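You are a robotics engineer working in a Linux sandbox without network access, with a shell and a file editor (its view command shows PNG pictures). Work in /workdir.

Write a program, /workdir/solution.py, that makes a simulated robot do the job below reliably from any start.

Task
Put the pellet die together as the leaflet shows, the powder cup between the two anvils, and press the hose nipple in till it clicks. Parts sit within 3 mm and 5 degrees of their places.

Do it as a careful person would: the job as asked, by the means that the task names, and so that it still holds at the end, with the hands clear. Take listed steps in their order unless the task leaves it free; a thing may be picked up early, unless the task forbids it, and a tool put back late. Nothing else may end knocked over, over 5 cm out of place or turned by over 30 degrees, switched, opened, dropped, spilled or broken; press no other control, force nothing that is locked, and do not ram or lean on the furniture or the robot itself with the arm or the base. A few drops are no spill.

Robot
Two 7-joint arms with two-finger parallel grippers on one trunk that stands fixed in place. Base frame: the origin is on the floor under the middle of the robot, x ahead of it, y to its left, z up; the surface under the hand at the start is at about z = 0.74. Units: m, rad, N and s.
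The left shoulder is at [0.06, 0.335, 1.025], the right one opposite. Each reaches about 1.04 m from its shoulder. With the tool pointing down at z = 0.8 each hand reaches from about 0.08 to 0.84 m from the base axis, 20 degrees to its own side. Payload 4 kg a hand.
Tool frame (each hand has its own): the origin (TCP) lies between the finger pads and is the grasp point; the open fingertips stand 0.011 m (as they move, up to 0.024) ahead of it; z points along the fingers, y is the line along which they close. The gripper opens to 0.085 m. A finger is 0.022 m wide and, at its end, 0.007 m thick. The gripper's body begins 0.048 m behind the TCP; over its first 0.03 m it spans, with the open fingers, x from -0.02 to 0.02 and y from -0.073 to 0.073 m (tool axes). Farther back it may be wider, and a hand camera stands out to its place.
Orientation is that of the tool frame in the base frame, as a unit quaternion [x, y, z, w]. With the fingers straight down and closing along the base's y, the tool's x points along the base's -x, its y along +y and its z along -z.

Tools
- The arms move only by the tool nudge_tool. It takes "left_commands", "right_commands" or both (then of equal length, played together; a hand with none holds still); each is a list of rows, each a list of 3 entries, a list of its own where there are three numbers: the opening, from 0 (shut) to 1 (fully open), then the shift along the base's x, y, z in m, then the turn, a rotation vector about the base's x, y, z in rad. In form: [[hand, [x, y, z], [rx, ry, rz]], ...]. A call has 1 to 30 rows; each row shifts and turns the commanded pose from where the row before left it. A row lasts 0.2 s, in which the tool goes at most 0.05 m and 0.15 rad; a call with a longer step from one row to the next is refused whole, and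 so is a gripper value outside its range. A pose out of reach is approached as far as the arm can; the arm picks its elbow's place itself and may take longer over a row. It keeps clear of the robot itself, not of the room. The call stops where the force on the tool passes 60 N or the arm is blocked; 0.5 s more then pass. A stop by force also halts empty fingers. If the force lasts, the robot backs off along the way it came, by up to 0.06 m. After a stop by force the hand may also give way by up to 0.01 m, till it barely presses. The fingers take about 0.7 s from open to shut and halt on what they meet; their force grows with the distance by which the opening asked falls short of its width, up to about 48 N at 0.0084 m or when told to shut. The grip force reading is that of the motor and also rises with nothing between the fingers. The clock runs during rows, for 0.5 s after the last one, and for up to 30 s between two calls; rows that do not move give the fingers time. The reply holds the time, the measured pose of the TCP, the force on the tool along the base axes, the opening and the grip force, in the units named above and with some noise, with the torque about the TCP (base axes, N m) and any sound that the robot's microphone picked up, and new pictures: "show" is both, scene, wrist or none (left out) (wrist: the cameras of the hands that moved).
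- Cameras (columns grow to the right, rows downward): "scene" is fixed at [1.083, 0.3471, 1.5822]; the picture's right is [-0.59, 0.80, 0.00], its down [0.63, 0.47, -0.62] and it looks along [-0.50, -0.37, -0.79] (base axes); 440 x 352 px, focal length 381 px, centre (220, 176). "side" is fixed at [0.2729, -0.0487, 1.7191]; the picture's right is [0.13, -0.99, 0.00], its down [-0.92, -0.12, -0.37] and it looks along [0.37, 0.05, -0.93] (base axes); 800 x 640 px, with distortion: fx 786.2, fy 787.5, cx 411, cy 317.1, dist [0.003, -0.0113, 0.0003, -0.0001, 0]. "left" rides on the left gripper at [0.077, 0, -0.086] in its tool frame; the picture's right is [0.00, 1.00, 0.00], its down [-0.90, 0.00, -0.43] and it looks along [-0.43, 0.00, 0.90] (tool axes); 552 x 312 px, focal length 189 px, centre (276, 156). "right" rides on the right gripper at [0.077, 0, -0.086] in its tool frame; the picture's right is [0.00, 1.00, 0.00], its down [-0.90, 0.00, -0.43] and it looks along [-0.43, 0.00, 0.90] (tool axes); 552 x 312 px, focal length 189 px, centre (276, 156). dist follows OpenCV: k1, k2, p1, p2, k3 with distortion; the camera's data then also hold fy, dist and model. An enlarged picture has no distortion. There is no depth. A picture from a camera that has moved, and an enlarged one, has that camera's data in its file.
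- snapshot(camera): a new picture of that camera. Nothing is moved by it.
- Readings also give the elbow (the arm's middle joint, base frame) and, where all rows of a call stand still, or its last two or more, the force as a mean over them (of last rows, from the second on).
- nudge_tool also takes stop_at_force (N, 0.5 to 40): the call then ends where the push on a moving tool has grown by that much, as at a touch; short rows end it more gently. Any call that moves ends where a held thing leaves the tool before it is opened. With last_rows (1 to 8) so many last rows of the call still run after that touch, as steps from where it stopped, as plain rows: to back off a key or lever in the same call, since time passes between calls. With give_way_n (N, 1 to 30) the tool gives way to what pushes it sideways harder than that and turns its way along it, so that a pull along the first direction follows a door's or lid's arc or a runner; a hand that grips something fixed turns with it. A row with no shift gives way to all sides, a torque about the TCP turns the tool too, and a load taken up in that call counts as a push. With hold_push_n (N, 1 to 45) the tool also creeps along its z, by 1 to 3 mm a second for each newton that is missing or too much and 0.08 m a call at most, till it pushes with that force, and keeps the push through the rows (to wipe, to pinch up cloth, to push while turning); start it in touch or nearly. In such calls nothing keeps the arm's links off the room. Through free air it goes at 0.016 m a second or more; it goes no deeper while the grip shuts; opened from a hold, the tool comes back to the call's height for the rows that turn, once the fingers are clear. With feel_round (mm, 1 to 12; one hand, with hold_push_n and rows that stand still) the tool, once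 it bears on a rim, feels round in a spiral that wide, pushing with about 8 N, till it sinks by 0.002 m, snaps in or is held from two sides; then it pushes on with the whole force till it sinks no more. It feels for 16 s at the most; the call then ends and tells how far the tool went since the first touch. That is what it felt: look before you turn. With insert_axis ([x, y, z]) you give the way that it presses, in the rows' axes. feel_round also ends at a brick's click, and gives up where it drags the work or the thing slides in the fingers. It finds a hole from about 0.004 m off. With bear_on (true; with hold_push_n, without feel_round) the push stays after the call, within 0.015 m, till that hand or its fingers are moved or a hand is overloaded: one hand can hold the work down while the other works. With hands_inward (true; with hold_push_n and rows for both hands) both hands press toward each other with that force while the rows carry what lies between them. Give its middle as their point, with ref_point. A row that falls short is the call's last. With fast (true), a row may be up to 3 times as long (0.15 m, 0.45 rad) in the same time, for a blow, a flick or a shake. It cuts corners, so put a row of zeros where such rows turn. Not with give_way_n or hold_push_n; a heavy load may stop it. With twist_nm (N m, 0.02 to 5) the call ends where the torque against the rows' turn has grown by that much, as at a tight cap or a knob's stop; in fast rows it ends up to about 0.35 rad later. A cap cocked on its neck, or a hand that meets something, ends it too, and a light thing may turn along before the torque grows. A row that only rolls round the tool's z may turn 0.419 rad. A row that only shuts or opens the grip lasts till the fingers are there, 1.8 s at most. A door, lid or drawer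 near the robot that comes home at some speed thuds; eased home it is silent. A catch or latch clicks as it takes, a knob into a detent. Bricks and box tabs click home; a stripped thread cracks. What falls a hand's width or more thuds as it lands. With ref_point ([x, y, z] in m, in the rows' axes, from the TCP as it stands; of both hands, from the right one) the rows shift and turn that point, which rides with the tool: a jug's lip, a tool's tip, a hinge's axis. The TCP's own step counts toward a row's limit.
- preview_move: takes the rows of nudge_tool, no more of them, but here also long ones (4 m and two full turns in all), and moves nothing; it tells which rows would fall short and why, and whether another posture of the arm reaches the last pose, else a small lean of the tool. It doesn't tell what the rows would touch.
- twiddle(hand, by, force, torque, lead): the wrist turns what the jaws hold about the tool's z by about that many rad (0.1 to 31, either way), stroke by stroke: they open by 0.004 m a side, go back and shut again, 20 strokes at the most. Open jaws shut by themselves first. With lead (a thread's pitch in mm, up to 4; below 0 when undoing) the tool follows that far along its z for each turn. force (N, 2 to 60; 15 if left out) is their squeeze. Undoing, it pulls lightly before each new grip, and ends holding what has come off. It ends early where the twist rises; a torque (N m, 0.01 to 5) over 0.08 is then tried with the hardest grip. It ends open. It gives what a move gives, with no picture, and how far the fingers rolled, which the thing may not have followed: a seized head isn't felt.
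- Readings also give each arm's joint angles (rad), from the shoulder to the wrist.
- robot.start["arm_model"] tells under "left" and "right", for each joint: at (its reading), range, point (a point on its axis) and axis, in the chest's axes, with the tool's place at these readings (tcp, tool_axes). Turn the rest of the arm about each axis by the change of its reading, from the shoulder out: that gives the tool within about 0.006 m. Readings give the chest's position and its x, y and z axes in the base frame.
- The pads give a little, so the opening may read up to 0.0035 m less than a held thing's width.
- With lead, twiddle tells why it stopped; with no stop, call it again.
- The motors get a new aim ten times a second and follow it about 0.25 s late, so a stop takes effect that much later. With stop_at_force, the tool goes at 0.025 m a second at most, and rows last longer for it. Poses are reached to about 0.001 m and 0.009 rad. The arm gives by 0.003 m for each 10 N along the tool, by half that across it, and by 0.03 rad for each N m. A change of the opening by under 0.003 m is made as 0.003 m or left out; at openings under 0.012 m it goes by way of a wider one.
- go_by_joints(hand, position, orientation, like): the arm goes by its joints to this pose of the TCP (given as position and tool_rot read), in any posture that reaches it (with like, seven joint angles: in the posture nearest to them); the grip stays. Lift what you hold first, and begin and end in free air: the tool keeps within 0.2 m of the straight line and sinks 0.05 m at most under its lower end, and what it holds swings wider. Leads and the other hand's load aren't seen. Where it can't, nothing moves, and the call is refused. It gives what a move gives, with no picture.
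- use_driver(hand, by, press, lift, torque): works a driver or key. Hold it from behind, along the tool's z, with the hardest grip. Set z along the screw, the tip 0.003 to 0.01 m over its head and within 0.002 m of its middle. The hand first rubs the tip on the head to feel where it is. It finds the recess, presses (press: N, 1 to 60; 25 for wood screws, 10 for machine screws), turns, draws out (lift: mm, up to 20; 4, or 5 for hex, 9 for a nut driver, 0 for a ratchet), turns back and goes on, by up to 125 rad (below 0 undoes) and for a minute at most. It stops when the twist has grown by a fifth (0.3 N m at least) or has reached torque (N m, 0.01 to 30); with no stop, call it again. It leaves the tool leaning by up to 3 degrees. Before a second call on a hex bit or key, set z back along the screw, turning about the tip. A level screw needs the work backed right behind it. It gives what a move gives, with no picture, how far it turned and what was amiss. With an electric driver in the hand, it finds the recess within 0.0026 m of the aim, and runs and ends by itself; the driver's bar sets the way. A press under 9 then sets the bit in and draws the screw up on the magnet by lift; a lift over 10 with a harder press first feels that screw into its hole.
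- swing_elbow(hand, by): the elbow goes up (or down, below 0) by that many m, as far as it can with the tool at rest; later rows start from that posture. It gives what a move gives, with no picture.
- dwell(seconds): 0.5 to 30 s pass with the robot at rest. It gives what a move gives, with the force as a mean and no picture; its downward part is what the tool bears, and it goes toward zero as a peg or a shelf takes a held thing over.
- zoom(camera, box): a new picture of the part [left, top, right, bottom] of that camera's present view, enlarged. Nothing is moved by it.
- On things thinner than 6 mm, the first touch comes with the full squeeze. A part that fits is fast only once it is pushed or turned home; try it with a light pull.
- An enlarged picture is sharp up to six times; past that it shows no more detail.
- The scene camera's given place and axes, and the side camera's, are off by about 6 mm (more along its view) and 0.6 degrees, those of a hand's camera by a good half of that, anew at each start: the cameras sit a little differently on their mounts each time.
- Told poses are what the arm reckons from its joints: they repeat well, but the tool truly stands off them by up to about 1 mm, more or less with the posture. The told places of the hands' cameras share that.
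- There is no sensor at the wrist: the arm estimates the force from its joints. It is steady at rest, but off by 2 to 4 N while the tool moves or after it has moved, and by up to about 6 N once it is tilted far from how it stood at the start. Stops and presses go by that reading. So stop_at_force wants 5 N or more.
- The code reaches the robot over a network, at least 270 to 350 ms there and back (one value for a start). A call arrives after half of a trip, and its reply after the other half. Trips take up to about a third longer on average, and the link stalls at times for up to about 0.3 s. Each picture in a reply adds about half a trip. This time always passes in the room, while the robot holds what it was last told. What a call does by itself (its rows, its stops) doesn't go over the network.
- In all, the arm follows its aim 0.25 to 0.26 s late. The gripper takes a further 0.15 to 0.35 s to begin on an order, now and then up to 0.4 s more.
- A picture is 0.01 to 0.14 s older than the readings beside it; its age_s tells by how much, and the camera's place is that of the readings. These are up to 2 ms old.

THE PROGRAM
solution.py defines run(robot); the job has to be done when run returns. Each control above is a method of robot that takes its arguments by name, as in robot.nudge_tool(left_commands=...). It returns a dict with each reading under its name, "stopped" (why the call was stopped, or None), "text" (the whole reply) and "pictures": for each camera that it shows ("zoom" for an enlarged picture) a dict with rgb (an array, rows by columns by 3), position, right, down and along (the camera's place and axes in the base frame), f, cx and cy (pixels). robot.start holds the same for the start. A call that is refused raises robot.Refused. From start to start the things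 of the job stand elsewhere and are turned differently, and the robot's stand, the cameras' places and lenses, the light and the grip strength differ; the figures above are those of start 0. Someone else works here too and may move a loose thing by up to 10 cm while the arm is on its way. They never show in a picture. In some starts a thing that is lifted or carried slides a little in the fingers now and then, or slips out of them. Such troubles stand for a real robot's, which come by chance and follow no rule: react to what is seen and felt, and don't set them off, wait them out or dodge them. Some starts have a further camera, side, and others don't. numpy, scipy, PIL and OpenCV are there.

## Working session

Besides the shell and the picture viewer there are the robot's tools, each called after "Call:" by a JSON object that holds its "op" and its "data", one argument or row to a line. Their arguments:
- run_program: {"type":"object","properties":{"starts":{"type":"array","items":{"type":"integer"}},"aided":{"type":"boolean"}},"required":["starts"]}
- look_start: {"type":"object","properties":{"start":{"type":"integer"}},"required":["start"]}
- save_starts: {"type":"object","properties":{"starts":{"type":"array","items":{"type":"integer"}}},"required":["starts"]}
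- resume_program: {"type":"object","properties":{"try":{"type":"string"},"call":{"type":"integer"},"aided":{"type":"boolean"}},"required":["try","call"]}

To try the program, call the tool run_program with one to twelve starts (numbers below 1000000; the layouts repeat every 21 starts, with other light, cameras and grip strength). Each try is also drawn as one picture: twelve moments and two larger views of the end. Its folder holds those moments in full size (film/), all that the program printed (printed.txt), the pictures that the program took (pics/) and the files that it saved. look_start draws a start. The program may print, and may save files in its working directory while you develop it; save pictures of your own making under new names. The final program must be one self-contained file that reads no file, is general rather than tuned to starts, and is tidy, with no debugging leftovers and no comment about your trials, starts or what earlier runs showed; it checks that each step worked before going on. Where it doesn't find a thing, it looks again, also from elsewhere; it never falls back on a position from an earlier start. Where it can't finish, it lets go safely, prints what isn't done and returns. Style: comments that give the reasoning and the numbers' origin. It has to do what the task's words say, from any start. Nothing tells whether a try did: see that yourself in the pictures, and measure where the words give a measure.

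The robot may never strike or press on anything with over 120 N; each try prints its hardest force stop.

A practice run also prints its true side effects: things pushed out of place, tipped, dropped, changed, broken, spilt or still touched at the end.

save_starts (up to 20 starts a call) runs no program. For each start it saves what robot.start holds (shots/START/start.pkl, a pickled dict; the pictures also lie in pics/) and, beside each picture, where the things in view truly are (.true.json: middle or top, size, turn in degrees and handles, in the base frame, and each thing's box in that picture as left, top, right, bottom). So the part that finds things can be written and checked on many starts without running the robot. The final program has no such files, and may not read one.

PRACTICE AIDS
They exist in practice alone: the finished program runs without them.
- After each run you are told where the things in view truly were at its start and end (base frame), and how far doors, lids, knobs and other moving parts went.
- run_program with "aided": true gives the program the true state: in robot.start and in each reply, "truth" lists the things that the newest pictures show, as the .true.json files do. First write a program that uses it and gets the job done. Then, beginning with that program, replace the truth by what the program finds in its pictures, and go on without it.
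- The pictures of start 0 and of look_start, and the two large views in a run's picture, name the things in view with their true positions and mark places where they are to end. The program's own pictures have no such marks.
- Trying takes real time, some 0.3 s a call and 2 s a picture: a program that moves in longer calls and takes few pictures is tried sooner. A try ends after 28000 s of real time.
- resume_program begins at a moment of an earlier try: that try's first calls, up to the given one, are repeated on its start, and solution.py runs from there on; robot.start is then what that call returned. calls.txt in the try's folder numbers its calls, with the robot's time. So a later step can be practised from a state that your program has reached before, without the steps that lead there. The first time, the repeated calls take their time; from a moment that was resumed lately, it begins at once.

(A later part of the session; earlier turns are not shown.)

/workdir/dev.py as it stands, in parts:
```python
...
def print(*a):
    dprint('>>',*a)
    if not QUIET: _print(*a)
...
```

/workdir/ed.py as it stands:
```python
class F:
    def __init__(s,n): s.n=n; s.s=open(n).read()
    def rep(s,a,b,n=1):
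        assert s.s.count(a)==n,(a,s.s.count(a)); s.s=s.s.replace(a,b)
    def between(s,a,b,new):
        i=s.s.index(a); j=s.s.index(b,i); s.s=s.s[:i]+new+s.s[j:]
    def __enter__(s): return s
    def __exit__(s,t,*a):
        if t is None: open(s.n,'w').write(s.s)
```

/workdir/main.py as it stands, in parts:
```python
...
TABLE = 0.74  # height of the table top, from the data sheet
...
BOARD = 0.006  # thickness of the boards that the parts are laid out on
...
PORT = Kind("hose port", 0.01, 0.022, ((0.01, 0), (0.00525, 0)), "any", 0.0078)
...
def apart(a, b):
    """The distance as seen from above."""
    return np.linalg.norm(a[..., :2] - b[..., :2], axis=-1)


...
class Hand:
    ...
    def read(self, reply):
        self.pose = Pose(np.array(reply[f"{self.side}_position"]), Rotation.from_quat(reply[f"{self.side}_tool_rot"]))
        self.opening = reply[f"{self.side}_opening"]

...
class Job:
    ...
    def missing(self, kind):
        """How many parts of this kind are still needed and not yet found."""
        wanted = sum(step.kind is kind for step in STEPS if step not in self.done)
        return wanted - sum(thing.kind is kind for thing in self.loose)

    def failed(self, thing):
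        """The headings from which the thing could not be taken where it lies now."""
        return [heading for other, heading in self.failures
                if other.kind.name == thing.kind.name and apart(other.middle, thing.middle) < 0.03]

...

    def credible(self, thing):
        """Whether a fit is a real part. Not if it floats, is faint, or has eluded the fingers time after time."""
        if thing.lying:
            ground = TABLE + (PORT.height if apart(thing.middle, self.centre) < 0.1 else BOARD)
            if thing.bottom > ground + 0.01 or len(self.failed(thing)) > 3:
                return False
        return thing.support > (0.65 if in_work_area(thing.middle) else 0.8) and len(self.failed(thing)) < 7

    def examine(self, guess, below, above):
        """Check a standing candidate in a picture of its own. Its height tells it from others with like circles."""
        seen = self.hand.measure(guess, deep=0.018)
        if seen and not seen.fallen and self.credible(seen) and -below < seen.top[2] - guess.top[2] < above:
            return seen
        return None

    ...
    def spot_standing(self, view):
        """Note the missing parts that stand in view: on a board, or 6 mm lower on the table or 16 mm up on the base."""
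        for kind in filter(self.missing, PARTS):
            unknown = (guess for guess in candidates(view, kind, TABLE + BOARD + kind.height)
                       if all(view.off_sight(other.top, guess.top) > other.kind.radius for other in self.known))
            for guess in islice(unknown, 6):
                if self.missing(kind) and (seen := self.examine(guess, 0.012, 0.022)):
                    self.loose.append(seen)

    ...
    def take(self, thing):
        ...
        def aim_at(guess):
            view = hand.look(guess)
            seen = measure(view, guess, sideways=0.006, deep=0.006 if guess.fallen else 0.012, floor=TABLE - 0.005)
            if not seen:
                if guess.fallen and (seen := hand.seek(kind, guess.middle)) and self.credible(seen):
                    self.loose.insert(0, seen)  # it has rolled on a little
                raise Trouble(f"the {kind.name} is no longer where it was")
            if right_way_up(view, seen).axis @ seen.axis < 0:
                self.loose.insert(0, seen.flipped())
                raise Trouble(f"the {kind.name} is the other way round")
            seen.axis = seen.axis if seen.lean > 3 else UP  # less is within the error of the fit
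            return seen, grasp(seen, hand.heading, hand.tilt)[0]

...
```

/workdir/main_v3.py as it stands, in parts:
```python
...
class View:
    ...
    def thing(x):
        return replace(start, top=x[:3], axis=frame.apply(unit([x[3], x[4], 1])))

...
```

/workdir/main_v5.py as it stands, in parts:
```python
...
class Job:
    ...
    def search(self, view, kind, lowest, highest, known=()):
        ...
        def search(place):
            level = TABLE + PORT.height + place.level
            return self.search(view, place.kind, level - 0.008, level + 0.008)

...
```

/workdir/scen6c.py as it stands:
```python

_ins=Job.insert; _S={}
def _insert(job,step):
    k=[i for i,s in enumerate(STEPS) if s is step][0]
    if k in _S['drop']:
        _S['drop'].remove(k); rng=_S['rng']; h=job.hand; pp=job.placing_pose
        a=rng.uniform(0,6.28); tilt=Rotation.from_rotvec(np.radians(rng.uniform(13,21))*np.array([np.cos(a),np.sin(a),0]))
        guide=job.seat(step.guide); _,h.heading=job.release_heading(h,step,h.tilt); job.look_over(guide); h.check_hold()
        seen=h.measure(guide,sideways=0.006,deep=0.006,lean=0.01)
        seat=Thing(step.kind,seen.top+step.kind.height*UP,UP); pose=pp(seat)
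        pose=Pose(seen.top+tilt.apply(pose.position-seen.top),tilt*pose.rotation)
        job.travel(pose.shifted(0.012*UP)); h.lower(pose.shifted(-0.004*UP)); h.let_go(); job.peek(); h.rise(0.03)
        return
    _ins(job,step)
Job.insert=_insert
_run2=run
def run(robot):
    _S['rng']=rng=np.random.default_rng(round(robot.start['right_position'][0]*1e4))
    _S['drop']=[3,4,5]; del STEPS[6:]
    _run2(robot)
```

Call:
{"op": "run_program", "data": {
  "starts": [124,101,104,99,103,122],
  "aided": true
}}

```text
start 124: the program ran to its end; ended at 495 s after 290 calls; force stops 0; side effects: die plunger is still touched; picture: runs/040_start124/film.png
truly, at the start (base frame, m): die base middle [0.686, -0.006, 0.758], turned -97.0 degrees; base seal middle [0.656, 0.221, 0.756], turned -72.0 degrees; die sleeve middle [0.554, 0.025, 0.769], turned -112.0 degrees; sealing collar middle [0.705, 0.122, 0.745], turned 89.0 degrees; die anvil middle [0.616, -0.208, 0.753], turned 53.0 degrees; die anvil middle [0.696, -0.287, 0.753], turned -81.0 degrees; garnet powder cup middle [0.631, -0.285, 0.752], turned 41.0 degrees; die plunger middle [0.78, -0.009, 0.765], turned 158.0 degrees; hose nipple middle [0.685, -0.213, 0.77], turned -81.0 degrees; sleeve board middle [0.695, 0.267, 0.747], turned -72.0 degrees; anvil board middle [0.686, -0.253, 0.75], turned -81.0 degrees
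truly, at the end (base frame, m): die base middle [0.686, -0.006, 0.758], turned -97.0 degrees; base seal middle [0.686, -0.006, 0.765], turned -102.0 degrees; die sleeve middle [0.567, 0.012, 0.765], turned -97.0 degrees; sealing collar middle [0.705, 0.122, 0.745], turned 89.0 degrees; die anvil middle [0.616, -0.208, 0.753], turned 53.0 degrees; die anvil middle [0.622, 0.009, 0.747], turned -63.0 degrees; garnet powder cup middle [0.576, 0.011, 0.765], turned 83.0 degrees; die plunger middle [0.657, -0.02, 0.839], turned 117.0 degrees; hose nipple middle [0.68, -0.056, 0.773], turned -67.0 degrees; anvil board middle [0.686, -0.254, 0.75], turned -81.0 degrees; sleeve board middle [0.694, 0.267, 0.747], turned -72.0 degrees; leaflet middle [0.949, 0.018, 0.873], turned -87.0 degrees
Trying again: the die anvil is no longer where it was.
  lies [('anvil', [0.616, -0.208, 0.753], 0), ('anvil', [0.696, -0.287, 0.753], 0)]
Trying again: the die anvil is no longer where it was.
  lies [('anvil', [0.616, -0.208, 0.753], 0), ('anvil', [0.686, -0.006, 0.783], 0)]
Trying again: the die anvil is no longer where it was.
  lies [('anvil', [0.616, -0.208, 0.753], 0), ('anvil', [0.686, -0.006, 0.783], 0)]
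Trying again: the die anvil is no longer where it was.
  lies [('anvil', [0.616, -0.208, 0.753], 0), ('anvil', [0.686, -0.006, 0.783], 0)]
Trying again: the die anvil is no longer where it was.
  lies [('anvil', [0.616, -0.208, 0.753], 0), ('anvil', [0.686, -0.006, 0.783], 0)]
Trying again: the fingers did not close on the die anvil alone.
  lies [('anvil', [0.616, -0.208, 0.753], 0), ('anvil', [0.686, -0.006, 0.783], 0)]
Trying again: the die anvil is no longer where it was.
  lies [('anvil', [0.616, -0.208, 0.753], 0), ('anvil', [0.686, -0.006, 0.783], 0)]
Trying again: the die anvil is no longer where it was.
  lies [('anvil', [0.616, -0.208, 0.753], 0), ('anvil', [0.686, -0.006, 0.783], 0)]
Trying again: the die anvil is no longer where it was.
  lies [('anvil', [0.616, -0.208, 0.753], 0), ('anvil', [0.686, -0.006, 0.783], 0)]
(step.kind,seen.top+step.kind.height*UP,UP); pose=pp(seat)
                         ^^^^^^^^
AttributeError: 'NoneType' object has no attribute 'top'

start 101: the program ran to its end; ended at 474 s after 304 calls; force stops 0; side effects: none; picture: runs/040_start101/film.png
truly, at the start (base frame, m): die base middle [0.684, 0.068, 0.758], turned -92.0 degrees; base seal middle [0.653, 0.325, 0.756], turned -71.0 degrees; die sleeve middle [0.549, 0.187, 0.769], turned -159.0 degrees; sealing collar middle [0.692, 0.194, 0.745], turned -95.0 degrees; die anvil middle [0.655, -0.108, 0.753], turned -90.0 degrees; die anvil middle [0.715, -0.185, 0.753], turned -90.0 degrees; garnet powder cup middle [0.648, -0.185, 0.752], turned -90.0 degrees; die plunger middle [0.796, -0.008, 0.765], turned -123.0 degrees; hose nipple middle [0.715, -0.11, 0.77], turned -90.0 degrees; anvil board middle [0.71, -0.15, 0.75], turned -90.0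 degrees; sleeve board middle [0.692, 0.373, 0.747], turned -71.0 degrees
truly, at the end (base frame, m): die base middle [0.684, 0.068, 0.758], turned -92.0 degrees; base seal middle [0.684, 0.067, 0.764], turned -99.0 degrees; die sleeve middle [0.684, 0.067, 0.796], turned -165.0 degrees; sealing collar middle [0.697, 0.195, 0.745], turned -92.0 degrees; die anvil middle [0.685, 0.067, 0.783], turned -73.0 degrees; die anvil middle [0.684, 0.067, 0.809], turned -72.0 degrees; garnet powder cup middle [0.685, 0.067, 0.796], turned -80.0 degrees; die plunger middle [0.796, -0.008, 0.765], turned -123.0 degrees; hose nipple middle [0.682, 0.018, 0.773], turned -80.0 degrees; sleeve board middle [0.691, 0.373, 0.747], turned -71.0 degrees; anvil board middle [0.71, -0.15, 0.75], turned -90.0 degrees
Trying again: the fingers did not close on the die anvil alone.
  lies [('anvil', [0.655, -0.108, 0.753], 0), ('anvil', [0.715, -0.185, 0.753], 0)]
Trying again: the powder cup is no longer where it was.
  lies [('cup', [0.674, -0.107, 0.752], 0)]
Trying again: the fingers did not close on the die anvil alone.
  lies [('anvil', [0.685, 0.067, 0.783], 0), ('anvil', [0.715, -0.185, 0.753], 0)]
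Trying again: the fingers did not close on the die anvil alone.
  lies [('anvil', [0.685, 0.067, 0.783], 0), ('anvil', [0.715, -0.185, 0.753], 0)]
Trying again: the fingers did not close on the die anvil alone.
  lies [('anvil', [0.685, 0.067, 0.783], 0), ('anvil', [0.715, -0.185, 0.753], 0)]
Trying again: the fingers did not close on the die anvil alone.
  lies [('anvil', [0.685, 0.067, 0.783], 0), ('anvil', [0.715, -0.185, 0.753], 0)]
Trying again: the fingers did not close on the die anvil alone.
  lies [('anvil', [0.685, 0.067, 0.783], 0), ('anvil', [0.715, -0.185, 0.753], 0)]
Trying again: the fingers did not close on the die anvil alone.
  lies [('anvil', [0.685, 0.067, 0.783], 0), ('anvil', [0.715, -0.185, 0.753], 0)]

start 104: the program ran to its end; ended at 596 s after 381 calls; force stops 0; side effects: none; picture: runs/040_start104/film.png
truly, at the start (base frame, m): die base middle [0.687, 0.108, 0.758], turned -86.0 degrees; base seal middle [0.653, 0.327, 0.756], turned -89.0 degrees; die sleeve middle [0.629, 0.43, 0.775], turned -65.0 degrees; sealing collar middle [0.623, 0.224, 0.745], turned 81.0 degrees; die anvil middle [0.661, -0.115, 0.753], turned -85.0 degrees; die anvil middle [0.727, -0.187, 0.753], turned -85.0 degrees; garnet powder cup middle [0.66, -0.192, 0.752], turned -85.0 degrees; die plunger middle [0.581, 0.082, 0.765], turned -127.0 degrees; hose nipple middle [0.721, -0.112, 0.77], turned -85.0 degrees; anvil board middle [0.719, -0.152, 0.75], turned -85.0 degrees
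truly, at the end (base frame, m): die base middle [0.687, 0.108, 0.758], turned -86.0 degrees; base seal middle [0.687, 0.108, 0.764], turned -67.0 degrees; die sleeve middle [0.687, 0.108, 0.796], turned -95.0 degrees; sealing collar middle [0.632, 0.217, 0.745], turned 74.0 degrees; die anvil middle [0.688, 0.108, 0.783], turned -67.0 degrees; die anvil middle [0.687, 0.108, 0.809], turned -56.0 degrees; garnet powder cup middle [0.688, 0.108, 0.796], turned -64.0 degrees; die plunger middle [0.609, 0.113, 0.756], turned -85.0 degrees; hose nipple middle [0.69, 0.058, 0.773], turned -72.0 degrees; sleeve board middle [0.704, 0.36, 0.747], turned -89.0 degrees; anvil board middle [0.719, -0.152, 0.75], turned -85.0 degrees
Trying again: the left hand was held up on its way.
  lies [('anvil', [0.661, -0.115, 0.753], 0), ('anvil', [0.727, -0.187, 0.753], 0)]
Trying again: the fingers did not close on the die anvil alone.
  lies [('anvil', [0.661, -0.115, 0.753], 0), ('anvil', [0.727, -0.187, 0.753], 0)]
Trying again: the die anvil does not go home.
Trying again: the right hand was held up on its way.
Trying again: the fingers did not close on the die anvil alone.
  lies [('anvil', [0.688, 0.108, 0.783], 0), ('anvil', [0.727, -0.187, 0.753], 0)]
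Trying again: the fingers did not close on the die anvil alone.
  lies [('anvil', [0.688, 0.108, 0.783], 0), ('anvil', [0.727, -0.187, 0.753], 0)]
Trying again: the fingers did not close on the die anvil alone.
  lies [('anvil', [0.688, 0.108, 0.783], 0), ('anvil', [0.727, -0.187, 0.753], 0)]
Trying again: the fingers did not close on the die anvil alone.
  lies [('anvil', [0.688, 0.108, 0.783], 0), ('anvil', [0.727, -0.187, 0.753], 0)]
Trying again: the fingers did not close on the die anvil alone.
  lies [('anvil', [0.688, 0.108, 0.783], 0), ('anvil', [0.727, -0.187, 0.753], 0)]
Trying again: the fingers did not close on the die anvil alone.
  lies [('anvil', [0.688, 0.108, 0.783], 0), ('anvil', [0.727, -0.187, 0.753], 0)]
Trying again: the die anvil is no longer where it was.
  lies [('anvil', [0.688, 0.108, 0.783], 0), ('anvil', [0.792, -0.193, 0.753], 0)]

start 99: the program ran to its end; ended at 320 s after 203 calls; force stops 0; side effects: none; picture: runs/040_start99/film.png
truly, at the start (base frame, m): die base middle [0.707, 0.111, 0.758], turned -128.0 degrees; base seal middle [0.67, 0.299, 0.756], turned -82.0 degrees; die sleeve middle [0.5, 0.261, 0.769], turned 112.0 degrees; sealing collar middle [0.801, 0.391, 0.751], turned 122.0 degrees; die anvil middle [0.655, -0.108, 0.753], turned -90.0 degrees; die anvil middle [0.715, -0.185, 0.753], turned -90.0 degrees; garnet powder cup middle [0.666, -0.178, 0.752], turned -108.0 degrees; die plunger middle [0.687, -0.277, 0.765], turned 172.0 degrees; hose nipple middle [0.715, -0.11, 0.77], turned -90.0 degrees; sleeve board middle [0.717, 0.337, 0.747], turned -82.0 degrees; anvil board middle [0.71, -0.15, 0.75], turned -90.0 degrees
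truly, at the end (base frame, m): die base middle [0.707, 0.111, 0.758], turned -128.0 degrees; base seal middle [0.707, 0.111, 0.764], turned -119.0 degrees; die sleeve middle [0.707, 0.111, 0.796], turned 103.0 degrees; sealing collar middle [0.8, 0.389, 0.751], turned 122.0 degrees; die anvil middle [0.706, 0.111, 0.783], turned -69.0 degrees; die anvil middle [0.706, 0.111, 0.809], turned -71.0 degrees; garnet powder cup middle [0.706, 0.111, 0.796], turned -86.0 degrees; die plunger middle [0.687, -0.277, 0.765], turned 172.0 degrees; hose nipple middle [0.676, 0.071, 0.773], turned -74.0 degrees; sleeve board middle [0.716, 0.335, 0.747], turned -82.0 degrees; anvil board middle [0.71, -0.15, 0.75], turned -90.0 degrees
Trying again: the right hand was held up on its way.

start 103: the program ran to its end; ended at 335 s after 192 calls; force stops 0; side effects: die plunger is still touched; picture: runs/040_start103/film.png
truly, at the start (base frame, m): die base middle [0.686, -0.006, 0.758], turned -97.0 degrees; base seal middle [0.656, 0.221, 0.756], turned -72.0 degrees; die sleeve middle [0.554, 0.025, 0.769], turned -112.0 degrees; sealing collar middle [0.705, 0.122, 0.745], turned 89.0 degrees; die anvil middle [0.616, -0.208, 0.753], turned 53.0 degrees; die anvil middle [0.696, -0.287, 0.753], turned -81.0 degrees; garnet powder cup middle [0.631, -0.285, 0.752], turned 41.0 degrees; die plunger middle [0.78, -0.009, 0.765], turned 158.0 degrees; hose nipple middle [0.685, -0.213, 0.77], turned -81.0 degrees; sleeve board middle [0.695, 0.267, 0.747], turned -72.0 degrees; anvil board middle [0.686, -0.253, 0.75], turned -81.0 degrees
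truly, at the end (base frame, m): die base middle [0.686, -0.006, 0.758], turned -97.0 degrees; base seal middle [0.686, -0.006, 0.765], turned -102.0 degrees; die sleeve middle [0.574, 0.007, 0.766], turned -95.0 degrees; sealing collar middle [0.705, 0.122, 0.745], turned 89.0 degrees; die anvil middle [0.67, -0.241, 0.753], turned 54.0 degrees; die anvil middle [0.696, -0.287, 0.753], turned -81.0 degrees; garnet powder cup middle [0.631, -0.285, 0.752], turned 41.0 degrees; die plunger middle [0.656, -0.023, 0.835], turned 115.0 degrees; hose nipple middle [0.68, -0.056, 0.773], turned -68.0 degrees; anvil board middle [0.686, -0.253, 0.75], turned -81.0 degrees; sleeve board middle [0.694, 0.266, 0.747], turned -72.0 degrees; leaflet middle [0.949, 0.018, 0.873], turned -87.0 degrees
Trying again: the die anvil is no longer where it was.
  lies [('anvil', [0.616, -0.208, 0.753], 0), ('anvil', [0.696, -0.287, 0.753], 0)]
Trying again: the die anvil is no longer where it was.
  lies [('anvil', [0.616, -0.208, 0.753], 0), ('anvil', [0.696, -0.287, 0.753], 0)]
Trying again: the die anvil is no longer where it was.
  lies [('anvil', [0.67, -0.241, 0.753], 0), ('anvil', [0.696, -0.287, 0.753], 0)]
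Trying again: the die anvil is no longer where it was.
  lies [('anvil', [0.67, -0.241, 0.753], 0), ('anvil', [0.696, -0.287, 0.753], 0)]
Trying again: the die anvil is no longer where it was.
  lies [('anvil', [0.67, -0.241, 0.753], 0), ('anvil', [0.696, -0.287, 0.753], 0)]
Trying again: the die anvil is no longer where it was.
  lies [('anvil', [0.67, -0.241, 0.753], 0), ('anvil', [0.696, -0.287, 0.753], 0)]
(step.kind,seen.top+step.kind.height*UP,UP); pose=pp(seat)
                         ^^^^^^^^
AttributeError: 'NoneType' object has no attribute 'top'

start 122: the program ran to its end; ended at 442 s after 278 calls; force stops 0; side effects: none; picture: runs/040_start122/film.png
truly, at the start (base frame, m): die base middle [0.684, 0.068, 0.758], turned -92.0 degrees; base seal middle [0.653, 0.325, 0.756], turned -71.0 degrees; die sleeve middle [0.549, 0.187, 0.769], turned -159.0 degrees; sealing collar middle [0.692, 0.194, 0.745], turned -95.0 degrees; die anvil middle [0.655, -0.108, 0.753], turned -90.0 degrees; die anvil middle [0.715, -0.185, 0.753], turned -90.0 degrees; garnet powder cup middle [0.648, -0.185, 0.752], turned -90.0 degrees; die plunger middle [0.796, -0.008, 0.765], turned -123.0 degrees; hose nipple middle [0.715, -0.11, 0.77], turned -90.0 degrees; anvil board middle [0.71, -0.15, 0.75], turned -90.0 degrees
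truly, at the end (base frame, m): die base middle [0.684, 0.068, 0.758], turned -92.0 degrees; base seal middle [0.684, 0.067, 0.764], turned -69.0 degrees; die sleeve middle [0.684, 0.068, 0.796], turned -163.0 degrees; sealing collar middle [0.692, 0.194, 0.745], turned -95.0 degrees; die anvil middle [0.684, 0.068, 0.783], turned -83.0 degrees; die anvil middle [0.684, 0.067, 0.809], turned -73.0 degrees; garnet powder cup middle [0.684, 0.068, 0.796], turned -73.0 degrees; die plunger middle [0.796, -0.008, 0.765], turned -123.0 degrees; hose nipple middle [0.682, 0.018, 0.773], turned -80.0 degrees; sleeve board middle [0.691, 0.373, 0.747], turned -71.0 degrees; anvil board middle [0.71, -0.15, 0.75], turned -90.0 degrees
Trying again: the hose nipple has slipped out of the fingers.
Trying again: the base seal has slipped out of the fingers.
  lies [('seal', [0.646, 0.324, 0.756], 0)]
Trying again: the die sleeve is no longer where it was.
  lies [('sleeve', [0.603, 0.143, 0.769], 0)]
Trying again: the fingers did not close on the die anvil alone.
  lies [('anvil', [0.655, -0.108, 0.753], 0), ('anvil', [0.715, -0.185, 0.753], 0)]
```

```bash
cd /workdir && cp main_v10.py solution.py && for r in 124 103 101 104 122; do echo == $r; ./lg 040_start$r | grep -E "MEAS (examine|aim_at) anvil|>> Trying" | sed -n 1,17p | cut -c1-150; done
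```

```text
== 124
#17 MEAS examine anvil ok sup 0.75 top [0.7008 0.1284 0.7674] d [-1.3  1.4  7.4] lean 28.0 err [ 86.4 333.5   8.2] tt 0
#18 MEAS examine anvil ok sup 0.69 top [ 0.7847 -0.0189  0.7752] d [-6.3 10.1 15.2] lean 3.2 err [169.1 189.4  15.2] tt 0
#24 MEAS examine anvil NO sup 0.46 top [ 0.9009 -0.1077  0.7603] d [ 0.1 -1.3  0.3] lean 2.8 err [205.1 179.    0.3] tt 0
#25 MEAS examine anvil ok sup 0.91 top [ 0.6967 -0.2867  0.7598] d [-1.1  0.7 -0.2] lean 0.8 err [ 0.8  0.3 -0.2] tt 0
#120 MEAS aim_at anvil NO sup 0.05 top [ 0.7804 -0.0135  0.7642] d [ -4.4   5.4 -11. ] lean 16.9 err [166.2 193.5   4.5] tt 0
>> Trying again: the die anvil is no longer where it was.
#127 MEAS examine anvil ok sup 0.73 top [0.699  0.1318 0.7801] d [-3.3  5.  20.1] lean 5.4 err [ 83.4 339.3  20.2] tt 0
#130 MEAS aim_at anvil ok sup 1.00 top [ 0.6964 -0.2872  0.7593] d [-0.4 -0.5 -0.5] lean 1.2 err [ 0.4 -0.1 -0.7] tt 0
#132 MEAS aim_at anvil ok sup 0.91 top [ 0.6963 -0.2873  0.7594] d [-0.1 -0.1  0.1] lean 0.2 err [ 0.3 -0.3 -0.6] tt 0
#194 MEAS aim_at anvil ok sup 0.69 top [0.7039 0.1241 0.7627] d [  4.9  -7.7 -17.4] lean 7.4 err [ 17.4 130.8 -27.2] tt 0
#196 MEAS aim_at anvil NO sup 0.52 top [0.7093 0.1209 0.761 ] d [ 5.3 -3.2 -1.7] lean 4.4 err [ 22.8 127.2 -29. ] tt 0
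>> Trying again: the die anvil is no longer where it was.
#202 MEAS examine anvil ok sup 0.73 top [0.6992 0.1319 0.78  ] d [-3.5  5.  20. ] lean 5.5 err [ 13.5 137.3  -9.9] tt 0
#206 MEAS aim_at anvil NO sup 0.32 top [0.7045 0.1306 0.7907] d [ 5.3 -1.3 10.7] lean 15.2 err [ 20.1 135.7   1. ] tt 0
>> Trying again: the die anvil is no longer where it was.
#213 MEAS examine anvil ok sup 0.74 top [0.6992 0.132  0.7807] d [-3.6  5.2 20.7] lean 5.3 err [ 13.5 137.4  -9.3] tt 0
#215 MEAS aim_at anvil NO sup 0.34 top [0.703  0.1326 0.7933] d [ 3.8  0.6 12.6] lean 7.3 err [ 16.2 138.9   3.3] tt 0
== 103
#17 MEAS examine anvil ok sup 0.69 top [ 0.7846 -0.0156  0.7792] d [-8.1 13.5 19.2] lean 1.7 err [168.7 192.2  19.2] tt 0
#18 MEAS examine anvil ok sup 0.72 top [0.7002 0.1329 0.7808] d [-3.5  5.  20.8] lean 5.2 err [ 84.6 340.4  20.9] tt 0
#114 MEAS aim_at anvil NO sup 0.22 top [ 0.7798 -0.0111  0.7716] d [-4.8  4.6 -7.7] lean 19.6 err [163.4 199.2  12. ] tt 0
>> Trying again: the die anvil is no longer where it was.
#121 MEAS examine anvil ok sup 0.92 top [ 0.7817 -0.0106  0.7869] d [-11.3  19.   26.9] lean 0.4 err [165.7 197.5  26.9] tt 0
#122 MEAS examine anvil NO sup 0.28 top [0.7652 0.0206 0.7565] d [-0.8  2.2 -3.5] lean 1.3 err [149.2 228.8  -3.5] tt 0
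#123 MEAS examine anvil NO sup 0.43 top [0.771  0.009  0.7748] d [-4.   6.6 14.8] lean 14.0 err [156.5 216.4  15. ] tt 0
#124 MEAS examine anvil NO sup 0.20 top [0.6846 0.0186 0.7619] d [ 4.6 -3.8  1.9] lean 15.3 err [ 66.7 226.6   2.1] tt 0
#128 MEAS examine anvil ok sup 0.76 top [ 0.7826 -0.0048  0.785 ] d [ -9.9 -12.6  25. ] lean 1.0 err [166.7 203.2  25. ] tt 0
#129 MEAS examine anvil ok sup 0.57 top [ 0.8917 -0.1028  0.7706] d [-7.8  0.3 10.6] lean 12.9 err [194.4 185.   10.8] tt 0
#130 MEAS examine anvil ok sup 0.98 top [ 0.6161 -0.2067  0.76  ] d [-0.4  1.5 -0. ] lean 0.6 err [ 0.1  1.4 -0. ] tt 0
#133 MEAS aim_at anvil NO sup 0.52 top [0.704  0.1243 0.7679] d [  3.8  -8.6 -12.9] lean 15.3 err [ 89.8 332.1   8.1] tt 0
>> Trying again: the die anvil is no longer where it was.
#139 MEAS examine anvil ok sup 0.90 top [ 0.7821 -0.0113  0.786 ] d [-11.6  18.7  26. ] lean 0.1 err [166.1 196.7  26. ] tt 0
#140 MEAS examine anvil ok sup 0.72 top [0.7002 0.1324 0.7804] d [-3.5  5.4 20.4] lean 5.4 err [ 84.6 339.9  20.4] tt 0
#143 MEAS aim_at anvil ok sup 1.00 top [ 0.6161 -0.2078  0.7599] d [-0.  -1.1 -0.1] lean 1.3 err [ 0.   0.4 -0.1] tt 0
#145 MEAS aim_at anvil NO sup 0.08 top [ 0.6164 -0.2019  0.7493] d [  0.3   5.9 -10.6] lean 18.0 err [-54.4  41.2 -10.4] tt 0
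== 101
#12 MEAS examine anvil ok sup 0.96 top [0.686  0.2001 0.779 ] d [-2.3  2.2 19. ] lean 4.5 err [ 31.4 307.7  19. ] tt 0
#13 MEAS examine anvil ok sup 0.89 top [ 0.7963 -0.0091  0.7839] d [-11.   17.   23.9] lean 0.6 err [141.3  99.   23.9] tt 0
#14 MEAS examine anvil NO sup 0.52 top [ 0.9164 -0.0477  0.7445] d [ 11.1  -7.6 -15.5] lean 18.6 err [200.7 135.2 -15.1] tt 0
#15 MEAS examine anvil NO sup 0.38 top [0.7766 0.0208 0.7548] d [ 1.3  1.9 -5.2] lean 14.4 err [120.3 127.7  -5. ] tt 0
#16 MEAS examine anvil NO sup 0.40 top [0.7849 0.0087 0.7621] d [-2.4  2.8  2.1] lean 7.2 err [129.3 117.4   2.2] tt 0
#17 MEAS examine anvil NO sup 0.40 top [0.9174 0.1196 0.7654] d [-5.9 -1.3  5.4] lean 17.9 err [262.  225.5   5.8] tt 0
#23 MEAS examine anvil ok sup 0.87 top [ 0.6544 -0.1075  0.7575] d [ 0.6  1.7 -2.5] lean 0.7 err [-0.6  0.6 -2.5] tt 0
#106 MEAS aim_at anvil ok sup 0.86 top [0.6903 0.1953 0.7664] d [  4.3  -4.8 -12.6] lean 4.7 err [ 35.7 302.8   6.4] tt 0
#108 MEAS aim_at anvil ok sup 0.64 top [0.6944 0.1951 0.7614] d [ 4.  -0.3 -5. ] lean 4.4 err [ 38.9 303.1   1.4] tt 0
>> Trying again: the fingers did not close on the die anvil alone.
#117 MEAS examine anvil ok sup 0.91 top [0.6861 0.2001 0.78  ] d [-2.2  1.7 20. ] lean 5.3 err [ 31.6 307.7  20.1] tt 0
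#119 MEAS aim_at anvil ok sup 1.00 top [ 0.655  -0.1072  0.759 ] d [0.6 0.3 1.5] lean 1.3 err [-0.  1. -1.] tt 0
#121 MEAS aim_at anvil ok sup 0.86 top [ 0.6544 -0.1073  0.7588] d [-0.6 -0.1 -0.1] lean 0.3 err [-0.6  0.7 -1.2] tt 0
>> Trying again: the powder cup is no longer where it was.
#196 MEAS aim_at anvil ok sup 0.93 top [0.6906 0.1956 0.7662] d [  4.6  -4.6 -13.8] lean 4.1 err [  6.  128.3 -23.7] tt 0
#198 MEAS aim_at anvil ok sup 0.68 top [0.6927 0.192  0.7615] d [ 2.1 -3.5 -4.8] lean 4.4 err [  7.4 125.5 -28.5] tt 0
>> Trying again: the fingers did not close on the die anvil alone.
== 104
#11 MEAS examine anvil ok sup 0.70 top [0.5791 0.0782 0.7813] d [ 2.9 10.2 21.3] lean 1.8 err [-81.7 193.1  21.3] tt 0
#12 MEAS examine anvil ok sup 0.90 top [0.6217 0.226  0.7802] d [ 0.6  2.  20.2] lean 4.8 err [-39.4 340.5  20.3] tt 0
#120 MEAS aim_at anvil ok sup 0.80 top [0.5807 0.0823 0.7881] d [1.6 4.  6.9] lean 5.6 err [-80.2 196.6  28.2] tt 0
#122 MEAS aim_at anvil ok sup 0.61 top [0.5808 0.0819 0.7873] d [ 0.1 -0.3 -0.9] lean 3.6 err [-80.6 197.   27.3] tt 0
>> Trying again: the left hand was held up on its way.
#152 MEAS examine anvil NO sup 0.41 top [0.899  0.1065 0.7709] d [-7.3  4.3 10.9] lean 4.3 err [237.8 221.   10.9] tt 0
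#156 MEAS examine anvil ok sup 0.99 top [ 0.6597 -0.117   0.759 ] d [ 0.4  0.7 -1. ] lean 0.5 err [-1.4 -2.1 -1. ] tt 0
#159 MEAS aim_at anvil ok sup 0.87 top [0.6226 0.2245 0.7656] d [  0.9  -1.6 -14.6] lean 3.2 err [-38.4 339.1   5.7] tt 0
#161 MEAS aim_at anvil ok sup 0.58 top [0.6261 0.2234 0.7568] d [ 3.5 -1.1 -8.9] lean 27.3 err [-38.1 338.2  -2.4] tt 0
>> Trying again: the fingers did not close on the die anvil alone.
#170 MEAS examine anvil ok sup 0.94 top [0.6262 0.2254 0.7802] d [-0.3  1.5 20.2] lean 4.7 err [-34.7 339.8  20.2] tt 0
#172 MEAS aim_at anvil ok sup 1.00 top [ 0.6603 -0.1149  0.7591] d [0.6 2.1 0.1] lean 1.5 err [-0.8  0.2 -0.9] tt 0
#174 MEAS aim_at anvil ok sup 0.81 top [ 0.6607 -0.1149  0.7592] d [0.4 0.1 0.1] lean 0.5 err [-0.4  0.2 -0.8] tt 0
>> Trying again: the die anvil does not go home.
>> Trying again: the right hand was held up on its way.
#261 MEAS aim_at anvil ok sup 0.92 top [0.6273 0.2237 0.766 ] d [  1.2  -1.6 -14.2] lean 3.0 err [-60.5 115.4 -24. ] tt 0
#263 MEAS aim_at anvil ok sup 0.58 top [0.6292 0.2202 0.7604] d [ 1.8 -3.5 -5.6] lean 1.0 err [-59.  112.2 -29.6] tt 0
== 122
#12 MEAS examine anvil ok sup 0.96 top [0.6874 0.1973 0.7812] d [-3.2  1.8 21.2] lean 6.6 err [ 33.  304.7  21.3] tt 0
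#13 MEAS examine anvil ok sup 0.89 top [ 0.7985 -0.0117  0.7867] d [-12.1  18.8  26.7] lean 0.4 err [143.5  96.3  26.7] tt 0
#14 MEAS examine anvil NO sup 0.49 top [ 0.9199 -0.0509  0.7464] d [ 10.3  -6.4 -13.6] lean 17.7 err [204.2 132.1 -13.2] tt 0
#15 MEAS examine anvil NO sup 0.34 top [0.7903 0.0024 0.7526] d [ 7.7 -9.1 -7.4] lean 9.2 err [134.8 111.4  -7.3] tt 0
#16 MEAS examine anvil NO sup 0.41 top [0.7863 0.0073 0.7747] d [-4.3  6.8 14.7] lean 11.2 err [132.1 114.2  14.9] tt 0
#17 MEAS examine anvil NO sup 0.42 top [0.9364 0.1117 0.7438] d [  9.8  -6.8 -16.2] lean 13.8 err [283.1 219.8 -16. ] tt 0
#23 MEAS examine anvil ok sup 0.90 top [ 0.6544 -0.1091  0.7575] d [ 0.6  1.5 -2.5] lean 0.4 err [-0.6 -1.1 -2.5] tt 0
>> Trying again: the hose nipple has slipped out of the fingers.
>> Trying again: the base seal has slipped out of the fingers.
>> Trying again: the die sleeve is no longer where it was.
#156 MEAS aim_at anvil ok sup 0.96 top [0.6908 0.1937 0.768 ] d [  3.4  -3.6 -13.3] lean 3.8 err [ 36.1 301.4   8. ] tt 0
#158 MEAS aim_at anvil ok sup 0.64 top [0.6944 0.1929 0.7628] d [ 3.7 -0.8 -5.1] lean 4.1 err [ 38.9 300.9   2.8] tt 0
>> Trying again: the fingers did not close on the die anvil alone.
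#167 MEAS examine anvil ok sup 0.99 top [0.6868 0.197  0.7827] d [-3.3  2.4 22.7] lean 19.8 err [ 33.7 303.5  23.1] tt 0
#168 MEAS examine anvil ok sup 0.89 top [ 0.7981 -0.0119  0.7872] d [-13.   19.4  27.2] lean 0.1 err [143.1  96.   27.2] tt 0
#169 MEAS examine anvil NO sup 0.50 top [ 0.9226 -0.0544  0.7436] d [ 12.5  -9.1 -16.4] lean 11.0 err [207.1 129.3 -16.2] tt 0
#170 MEAS examine anvil NO sup 0.40 top [0.789  0.0018 0.7665] d [-2.1  1.2  6.5] lean 12.9 err [134.7 108.4   6.7] tt 0
```

View /workdir/runs/040_start103/film.png

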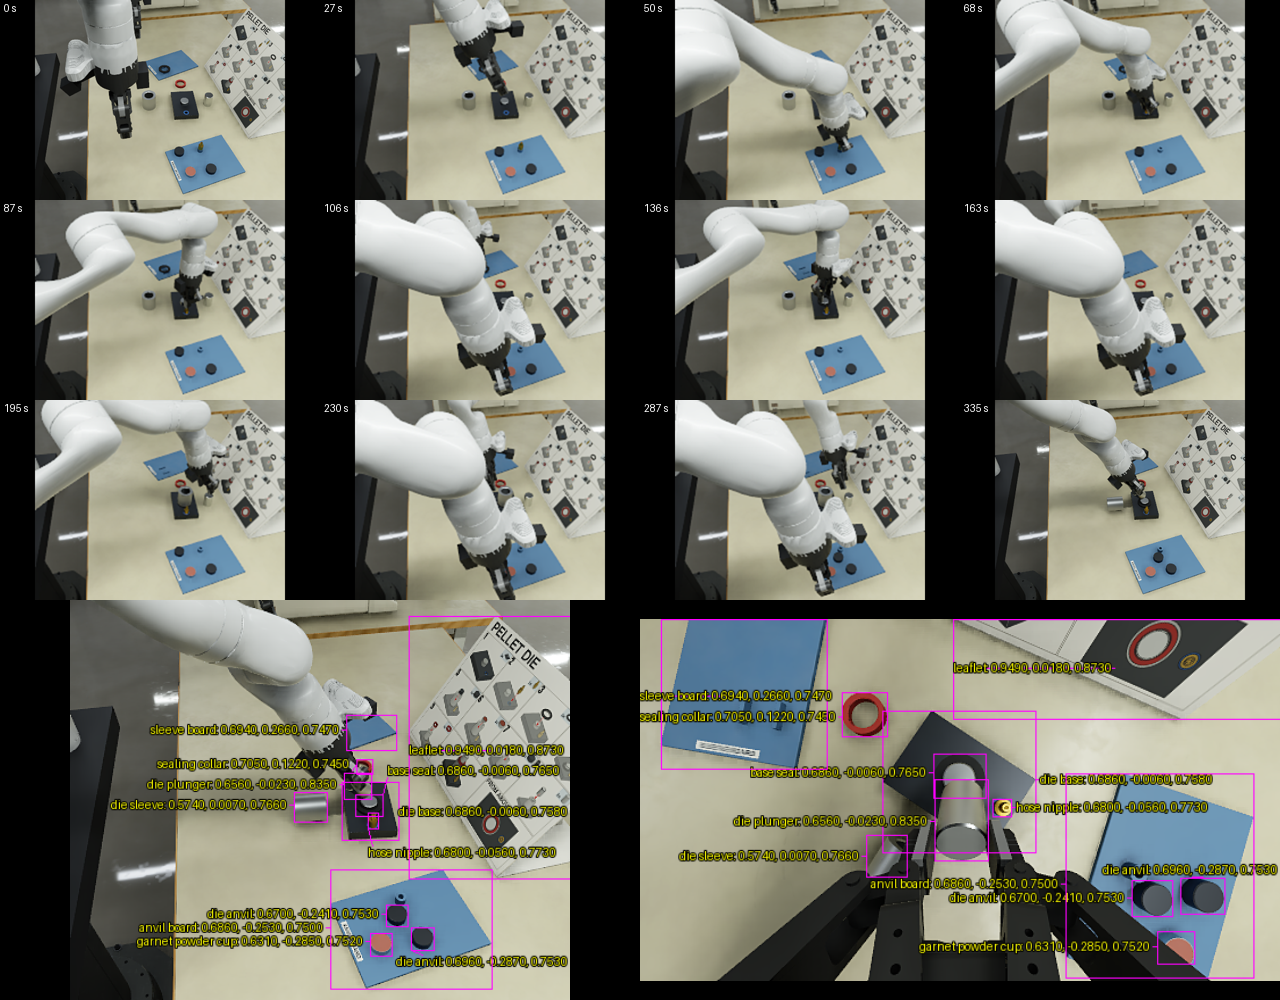

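```bash
cd /workdir && cat > exs.py <<'E'
import re,glob,collections,numpy as np
T=collections.defaultdict(list);F=collections.defaultdict(list)
H=dict(anvil=14,cup=12,plunger=50,collar=10,seal=5,sleeve=58,nipple=41)
for f in sorted(glob.glob('runs/0[234]*/log.txt')):
    for l in open(f):
        m=re.search(r'#(\d+) MEAS examine (\w+) ok sup ([\d.]+) top \[(.*?)\] d \[(.*?)\] lean ([\d.]+) err \[(.*?)\] tt (\d+)',l)
        if not m or m[2] not in H: continue
        top,d,err=(np.array(m[i].split(),float) for i in (4,5,7)); sup=float(m[3]); lean=float(m[6])
        if sup<=0.65 or lean>25 or not -12<d[2]<22: continue
        (T if np.linalg.norm(err)<12 else F)[m[2]].append((round(d[2],1),sup,lean,f[5:17],int(m[1])))
for k in H:
    t=sorted(T[k]); print(k,len(t),'low',[x[0] for x in t[:3]],'high',t[-4:])
    print('   false',sorted(F[k])[:6],len(F[k]))
E
python exs.py | sed 's/np.float64//g'; for r in 124 101 104 99 122; do echo == $r; ./lg 040_start$r | grep -E -A6 "MEAS press_point (anvil|cup)" | grep -E "press_point (anvil|cup)|hold_push" | cut -c1-160; done
```

```text
anvil 125 low [(-7.9), (-7.9), (-7.6)] high [((0.7), 0.9, 0.2, '031_start95/', 27), ((0.7), 0.93, 0.7, '039_start106', 24), ((0.9), 0.93, 0.7, '033_start106', 26), ((1.1), 0.95, 0.2, '039_start106', 25)]
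   false [((6.6), 0.68, 13.9, '040_start124', 271), ((15.2), 0.69, 3.2, '040_start124', 18), ((15.5), 0.69, 3.2, '040_start124', 263), ((15.8), 0.68, 4.0, '040_start103', 152), ((19.0), 0.96, 4.5, '040_start101', 12), ((19.1), 0.9, 5.9, '034_start101', 214)] 60
cup 66 low [(-0.1), (0.0), (0.4)] high [((1.8), 1.0, 0.5, '034_start99/', 230), ((1.9), 1.0, 0.1, '033_start100', 23), ((1.9), 1.0, 0.3, '031_start95/', 19), ((1.9), 1.0, 0.4, '040_start124', 22)]
   false [] 0
plunger 55 low [(-8.2), (-8.1), (-8.0)] high [((-3.1), 0.9, 0.4, '036_start109', 12), ((-2.2), 0.85, 0.9, '033_start104', 1219), ((-2.0), 0.88, 1.0, '033_start104', 306), ((0.2), 0.99, 0.4, '036_start114', 20)]
   false [] 0
collar 56 low [(-8.1), (-8.0), (-7.9)] high [((0.0), 0.86, 0.2, '033_start108', 11), ((0.3), 0.85, 0.3, '039_start117', 11), ((0.3), 0.89, 0.4, '033_start105', 13), ((0.4), 0.85, 0.4, '036_start117', 11)]
   false [((-6.2), 0.92, 0.5, '039_start117', 384)] 1
seal 107 low [(-7.4), (-7.1), (-6.8)] high [((7.1), 0.82, 0.3, '032_start44/', 9), ((7.2), 0.91, 0.3, '030_start7/l', 10), ((7.7), 0.74, 0.2, '038_start128', 10), ((8.0), 0.9, 0.6, '029_start89/', 14)]
   false [] 0
sleeve 70 low [(-7.8), (-7.7), (-7.4)] high [((-1.4), 0.93, 0.6, '033_start104', 9), ((-1.2), 0.92, 0.5, '035_start104', 9), ((-1.0), 0.97, 0.1, '036_start114', 9), ((-0.8), 0.99, 0.1, '029_start51/', 9)]
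   false [] 0
nipple 68 low [(-0.3), (1.0), (1.9)] high [((8.9), 0.92, 0.1, '033_start98/', 20), ((9.0), 1.0, 0.2, '040_start124', 23), ((9.6), 0.9, 0.9, '029_start89/', 19), ((10.0), 0.96, 0.3, '033_start106', 24)]
   false [] 0
== 124
#150 MEAS press_point anvil ok sup 0.62 top [ 0.6872 -0.0038  0.8316] d [-0.3 -0.2 -1.3] lean 13.3 err [ 0.5 -0.3 -1.2] tt 15
#154 t262.4 r n10 ask0.0 {'hold_push_n': 8 'give_way_n': 3} [0.6834 -0.0089 0.8323] F [1.6 1.4 1.3] o 0.0 g 33.9 
#180 MEAS press_point cup ok sup 1.00 top [ 0.6852 -0.0065  0.8305] d [-0.1 -0.2  0.1] lean 15.2 err [-2.2 -1.3 -0.3] tt 14
== 101
#139 MEAS press_point anvil ok sup 0.84 top [0.6813 0.0686 0.8317] d [ 0.7 -0.9 -1.7] lean 18.2 err [-0.7 -0.1 -1. ] tt 20
#143 t225.2 l n10 ask0.0 {'hold_push_n': 8 'give_way_n': 3} [0.6879 0.0675 0.8583] F [-3.4 -0.1 7.4] o 0.0 g 34.8 
#152 MEAS press_point anvil ok sup 0.85 top [0.6821 0.069  0.8314] d [ 0.  -0.1 -0.2] lean 13.5 err [-0.8 -0.1 -1.4] tt 15
#156 t242.3 l n10 ask0.0 {'hold_push_n': 15 'give_way_n': 3} [0.6859 0.0659 0.827] F [-0.3 1.5 -0.5] o 0.0 g 22.6 
== 104
#143 MEAS press_point anvil NO sup 0.33 top [0.6894 0.1083 0.8418] d [2.5 0.1 2.9] lean 10.5 err [ 27.3 222.6  82. ] tt 0
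#193 MEAS press_point anvil ok sup 0.70 top [0.6867 0.1083 0.8419] d [0.5 0.3 1.1] lean 3.5 err [0.1 0.  8.9] tt 20
#197 t314.1 l n10 ask0.0 {'hold_push_n': 8 'give_way_n': 3} [0.6874 0.1078 0.859] F [-1.7 -0.1 8.5] o 0.0 g 38.5 
#206 MEAS press_point anvil ok sup 0.86 top [0.6844 0.1077 0.8318] d [ 0.2 -0.2 -0.2] lean 19.2 err [-0.4 -0.  -0.8] tt 20
#211 t333.9 l n10 ask0.0 {'hold_push_n': 15 'give_way_n': 3} [0.6904 0.1086 0.8592] F [-3.1 0.0 15.6] o 0.0 g 37.2 
#225 MEAS press_point anvil ok sup 0.90 top [0.6849 0.1075 0.8325] d [-0.1  0.   0.2] lean 15.6 err [-0.3  0.  -0.3] tt 15
#229 t355.8 l n10 ask0.0 {'hold_push_n': 8 'give_way_n': 3} [0.6899 0.1085 0.8304] F [-0.7 -1.7 0.0] o 0.0 g 35.7 
== 99
#135 MEAS press_point anvil ok sup 0.85 top [0.7102 0.1128 0.8323] d [ 0.9 -0.8 -0.1] lean 16.9 err [ 1.1  1.7 -0.4] tt 17
#138 t218.6 l n10 ask0.0 {'hold_push_n': 8 'give_way_n': 3} [0.7031 0.1126 0.8384] F [4.2 0.0 4.1] o 0.0 g 48.3 
#165 MEAS press_point cup ok sup 1.00 top [0.7074 0.1115 0.831 ] d [-1.3 -1.1  0.2] lean 20.3 err [-1.5  1.3  0.4] tt 20
== 122
#200 MEAS press_point anvil ok sup 0.89 top [0.6842 0.0638 0.833 ] d [ 0.2 -0.3  0.1] lean 15.1 err [-0.2 -1.4  0.2] tt 16
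#205 t333.9 l n10 ask0.0 {'hold_push_n': 8 'give_way_n': 3} [0.6824 0.0697 0.8588] F [-0.3 -0.9 7.3] o 0.0 g 43.6 
#214 MEAS press_point anvil ok sup 0.92 top [0.6841 0.0642 0.833 ] d [ 0.  -0.4 -0.1] lean 13.9 err [-0.4 -1.2  0.2] tt 14
#217 t349.6 l n10 ask0.0 {'hold_push_n': 15 'give_way_n': 3} [0.6828 0.0704 0.8192] F [0.8 -2.6 5.3] o 0.0 g 43.3 
#246 MEAS press_point cup ok sup 1.00 top [0.6848 0.0657 0.8313] d [-0.  -0.9  0.7] lean 13.6 err [-0.3 -0.5  1.4] tt 14
```

```bash
cd /workdir && python - <<'E'
from ed import F
with F('main.py') as f:
    f.between('''    def credible(self, thing):''','''        return thing.support > (0.65''','''    def floats(self, thing, margin=0.013):
        """Whether a fit hangs in the air, as it does where the plunger's top or the collar's hole passes for an anvil.

        The margin allows for the seal's rests, the nipple's socket and the 5 mm that a survey may be off in height.
        """
        ground = PORT.height if apart(thing.middle, self.centre) < 0.08 else BOARD
        return thing.bottom > TABLE + ground + margin

    def credible(self, thing):
        """Whether a fit is a real part. Not if it is faint, lies on nothing, or has eluded the fingers many times."""
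        if thing.lying and (self.floats(thing, 0.01) or len(self.failed(thing)) > 3):
            return False
''')
    f.rep('''                if self.missing(kind) and (seen := self.examine(guess, 0.012, 0.022)):
''','''                if self.missing(kind) and (seen := self.examine(guess, 0.012, 0.022)) and not self.floats(seen):
''')
    f.rep('''            if not seen:
                if guess.fallen and (seen := hand.seek''','''            if not seen or self.floats(seen) and not self.floats(guess):
                if guess.fallen and (seen := hand.seek''')
E
awk 'length>120' main.py; grep -n "credible\|floats" main.py
```

```text
1006:    def floats(self, thing, margin=0.013):
1014:    def credible(self, thing):
1016:        if thing.lying and (self.floats(thing, 0.01) or len(self.failed(thing)) > 3):
1023:        if seen and not seen.fallen and self.credible(seen) and -below < seen.top[2] - guess.top[2] < above:
1054:                if self.missing(kind) and (seen := self.examine(guess, 0.012, 0.022)) and not self.floats(seen):
1060:        fits = [fit for fit in fits if fit and self.credible(fit)
1119:            if not seen or self.floats(seen) and not self.floats(guess):
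1120:                if guess.fallen and (seen := hand.seek(kind, guess.middle)) and self.credible(seen):
```

```bash
cd /workdir && cp main.py main_v11.py && cat main.py dev.py scen6c.py > solution.py; python -c "import ast;ast.parse(open('solution.py').read())"
```

```text
(no output)
```

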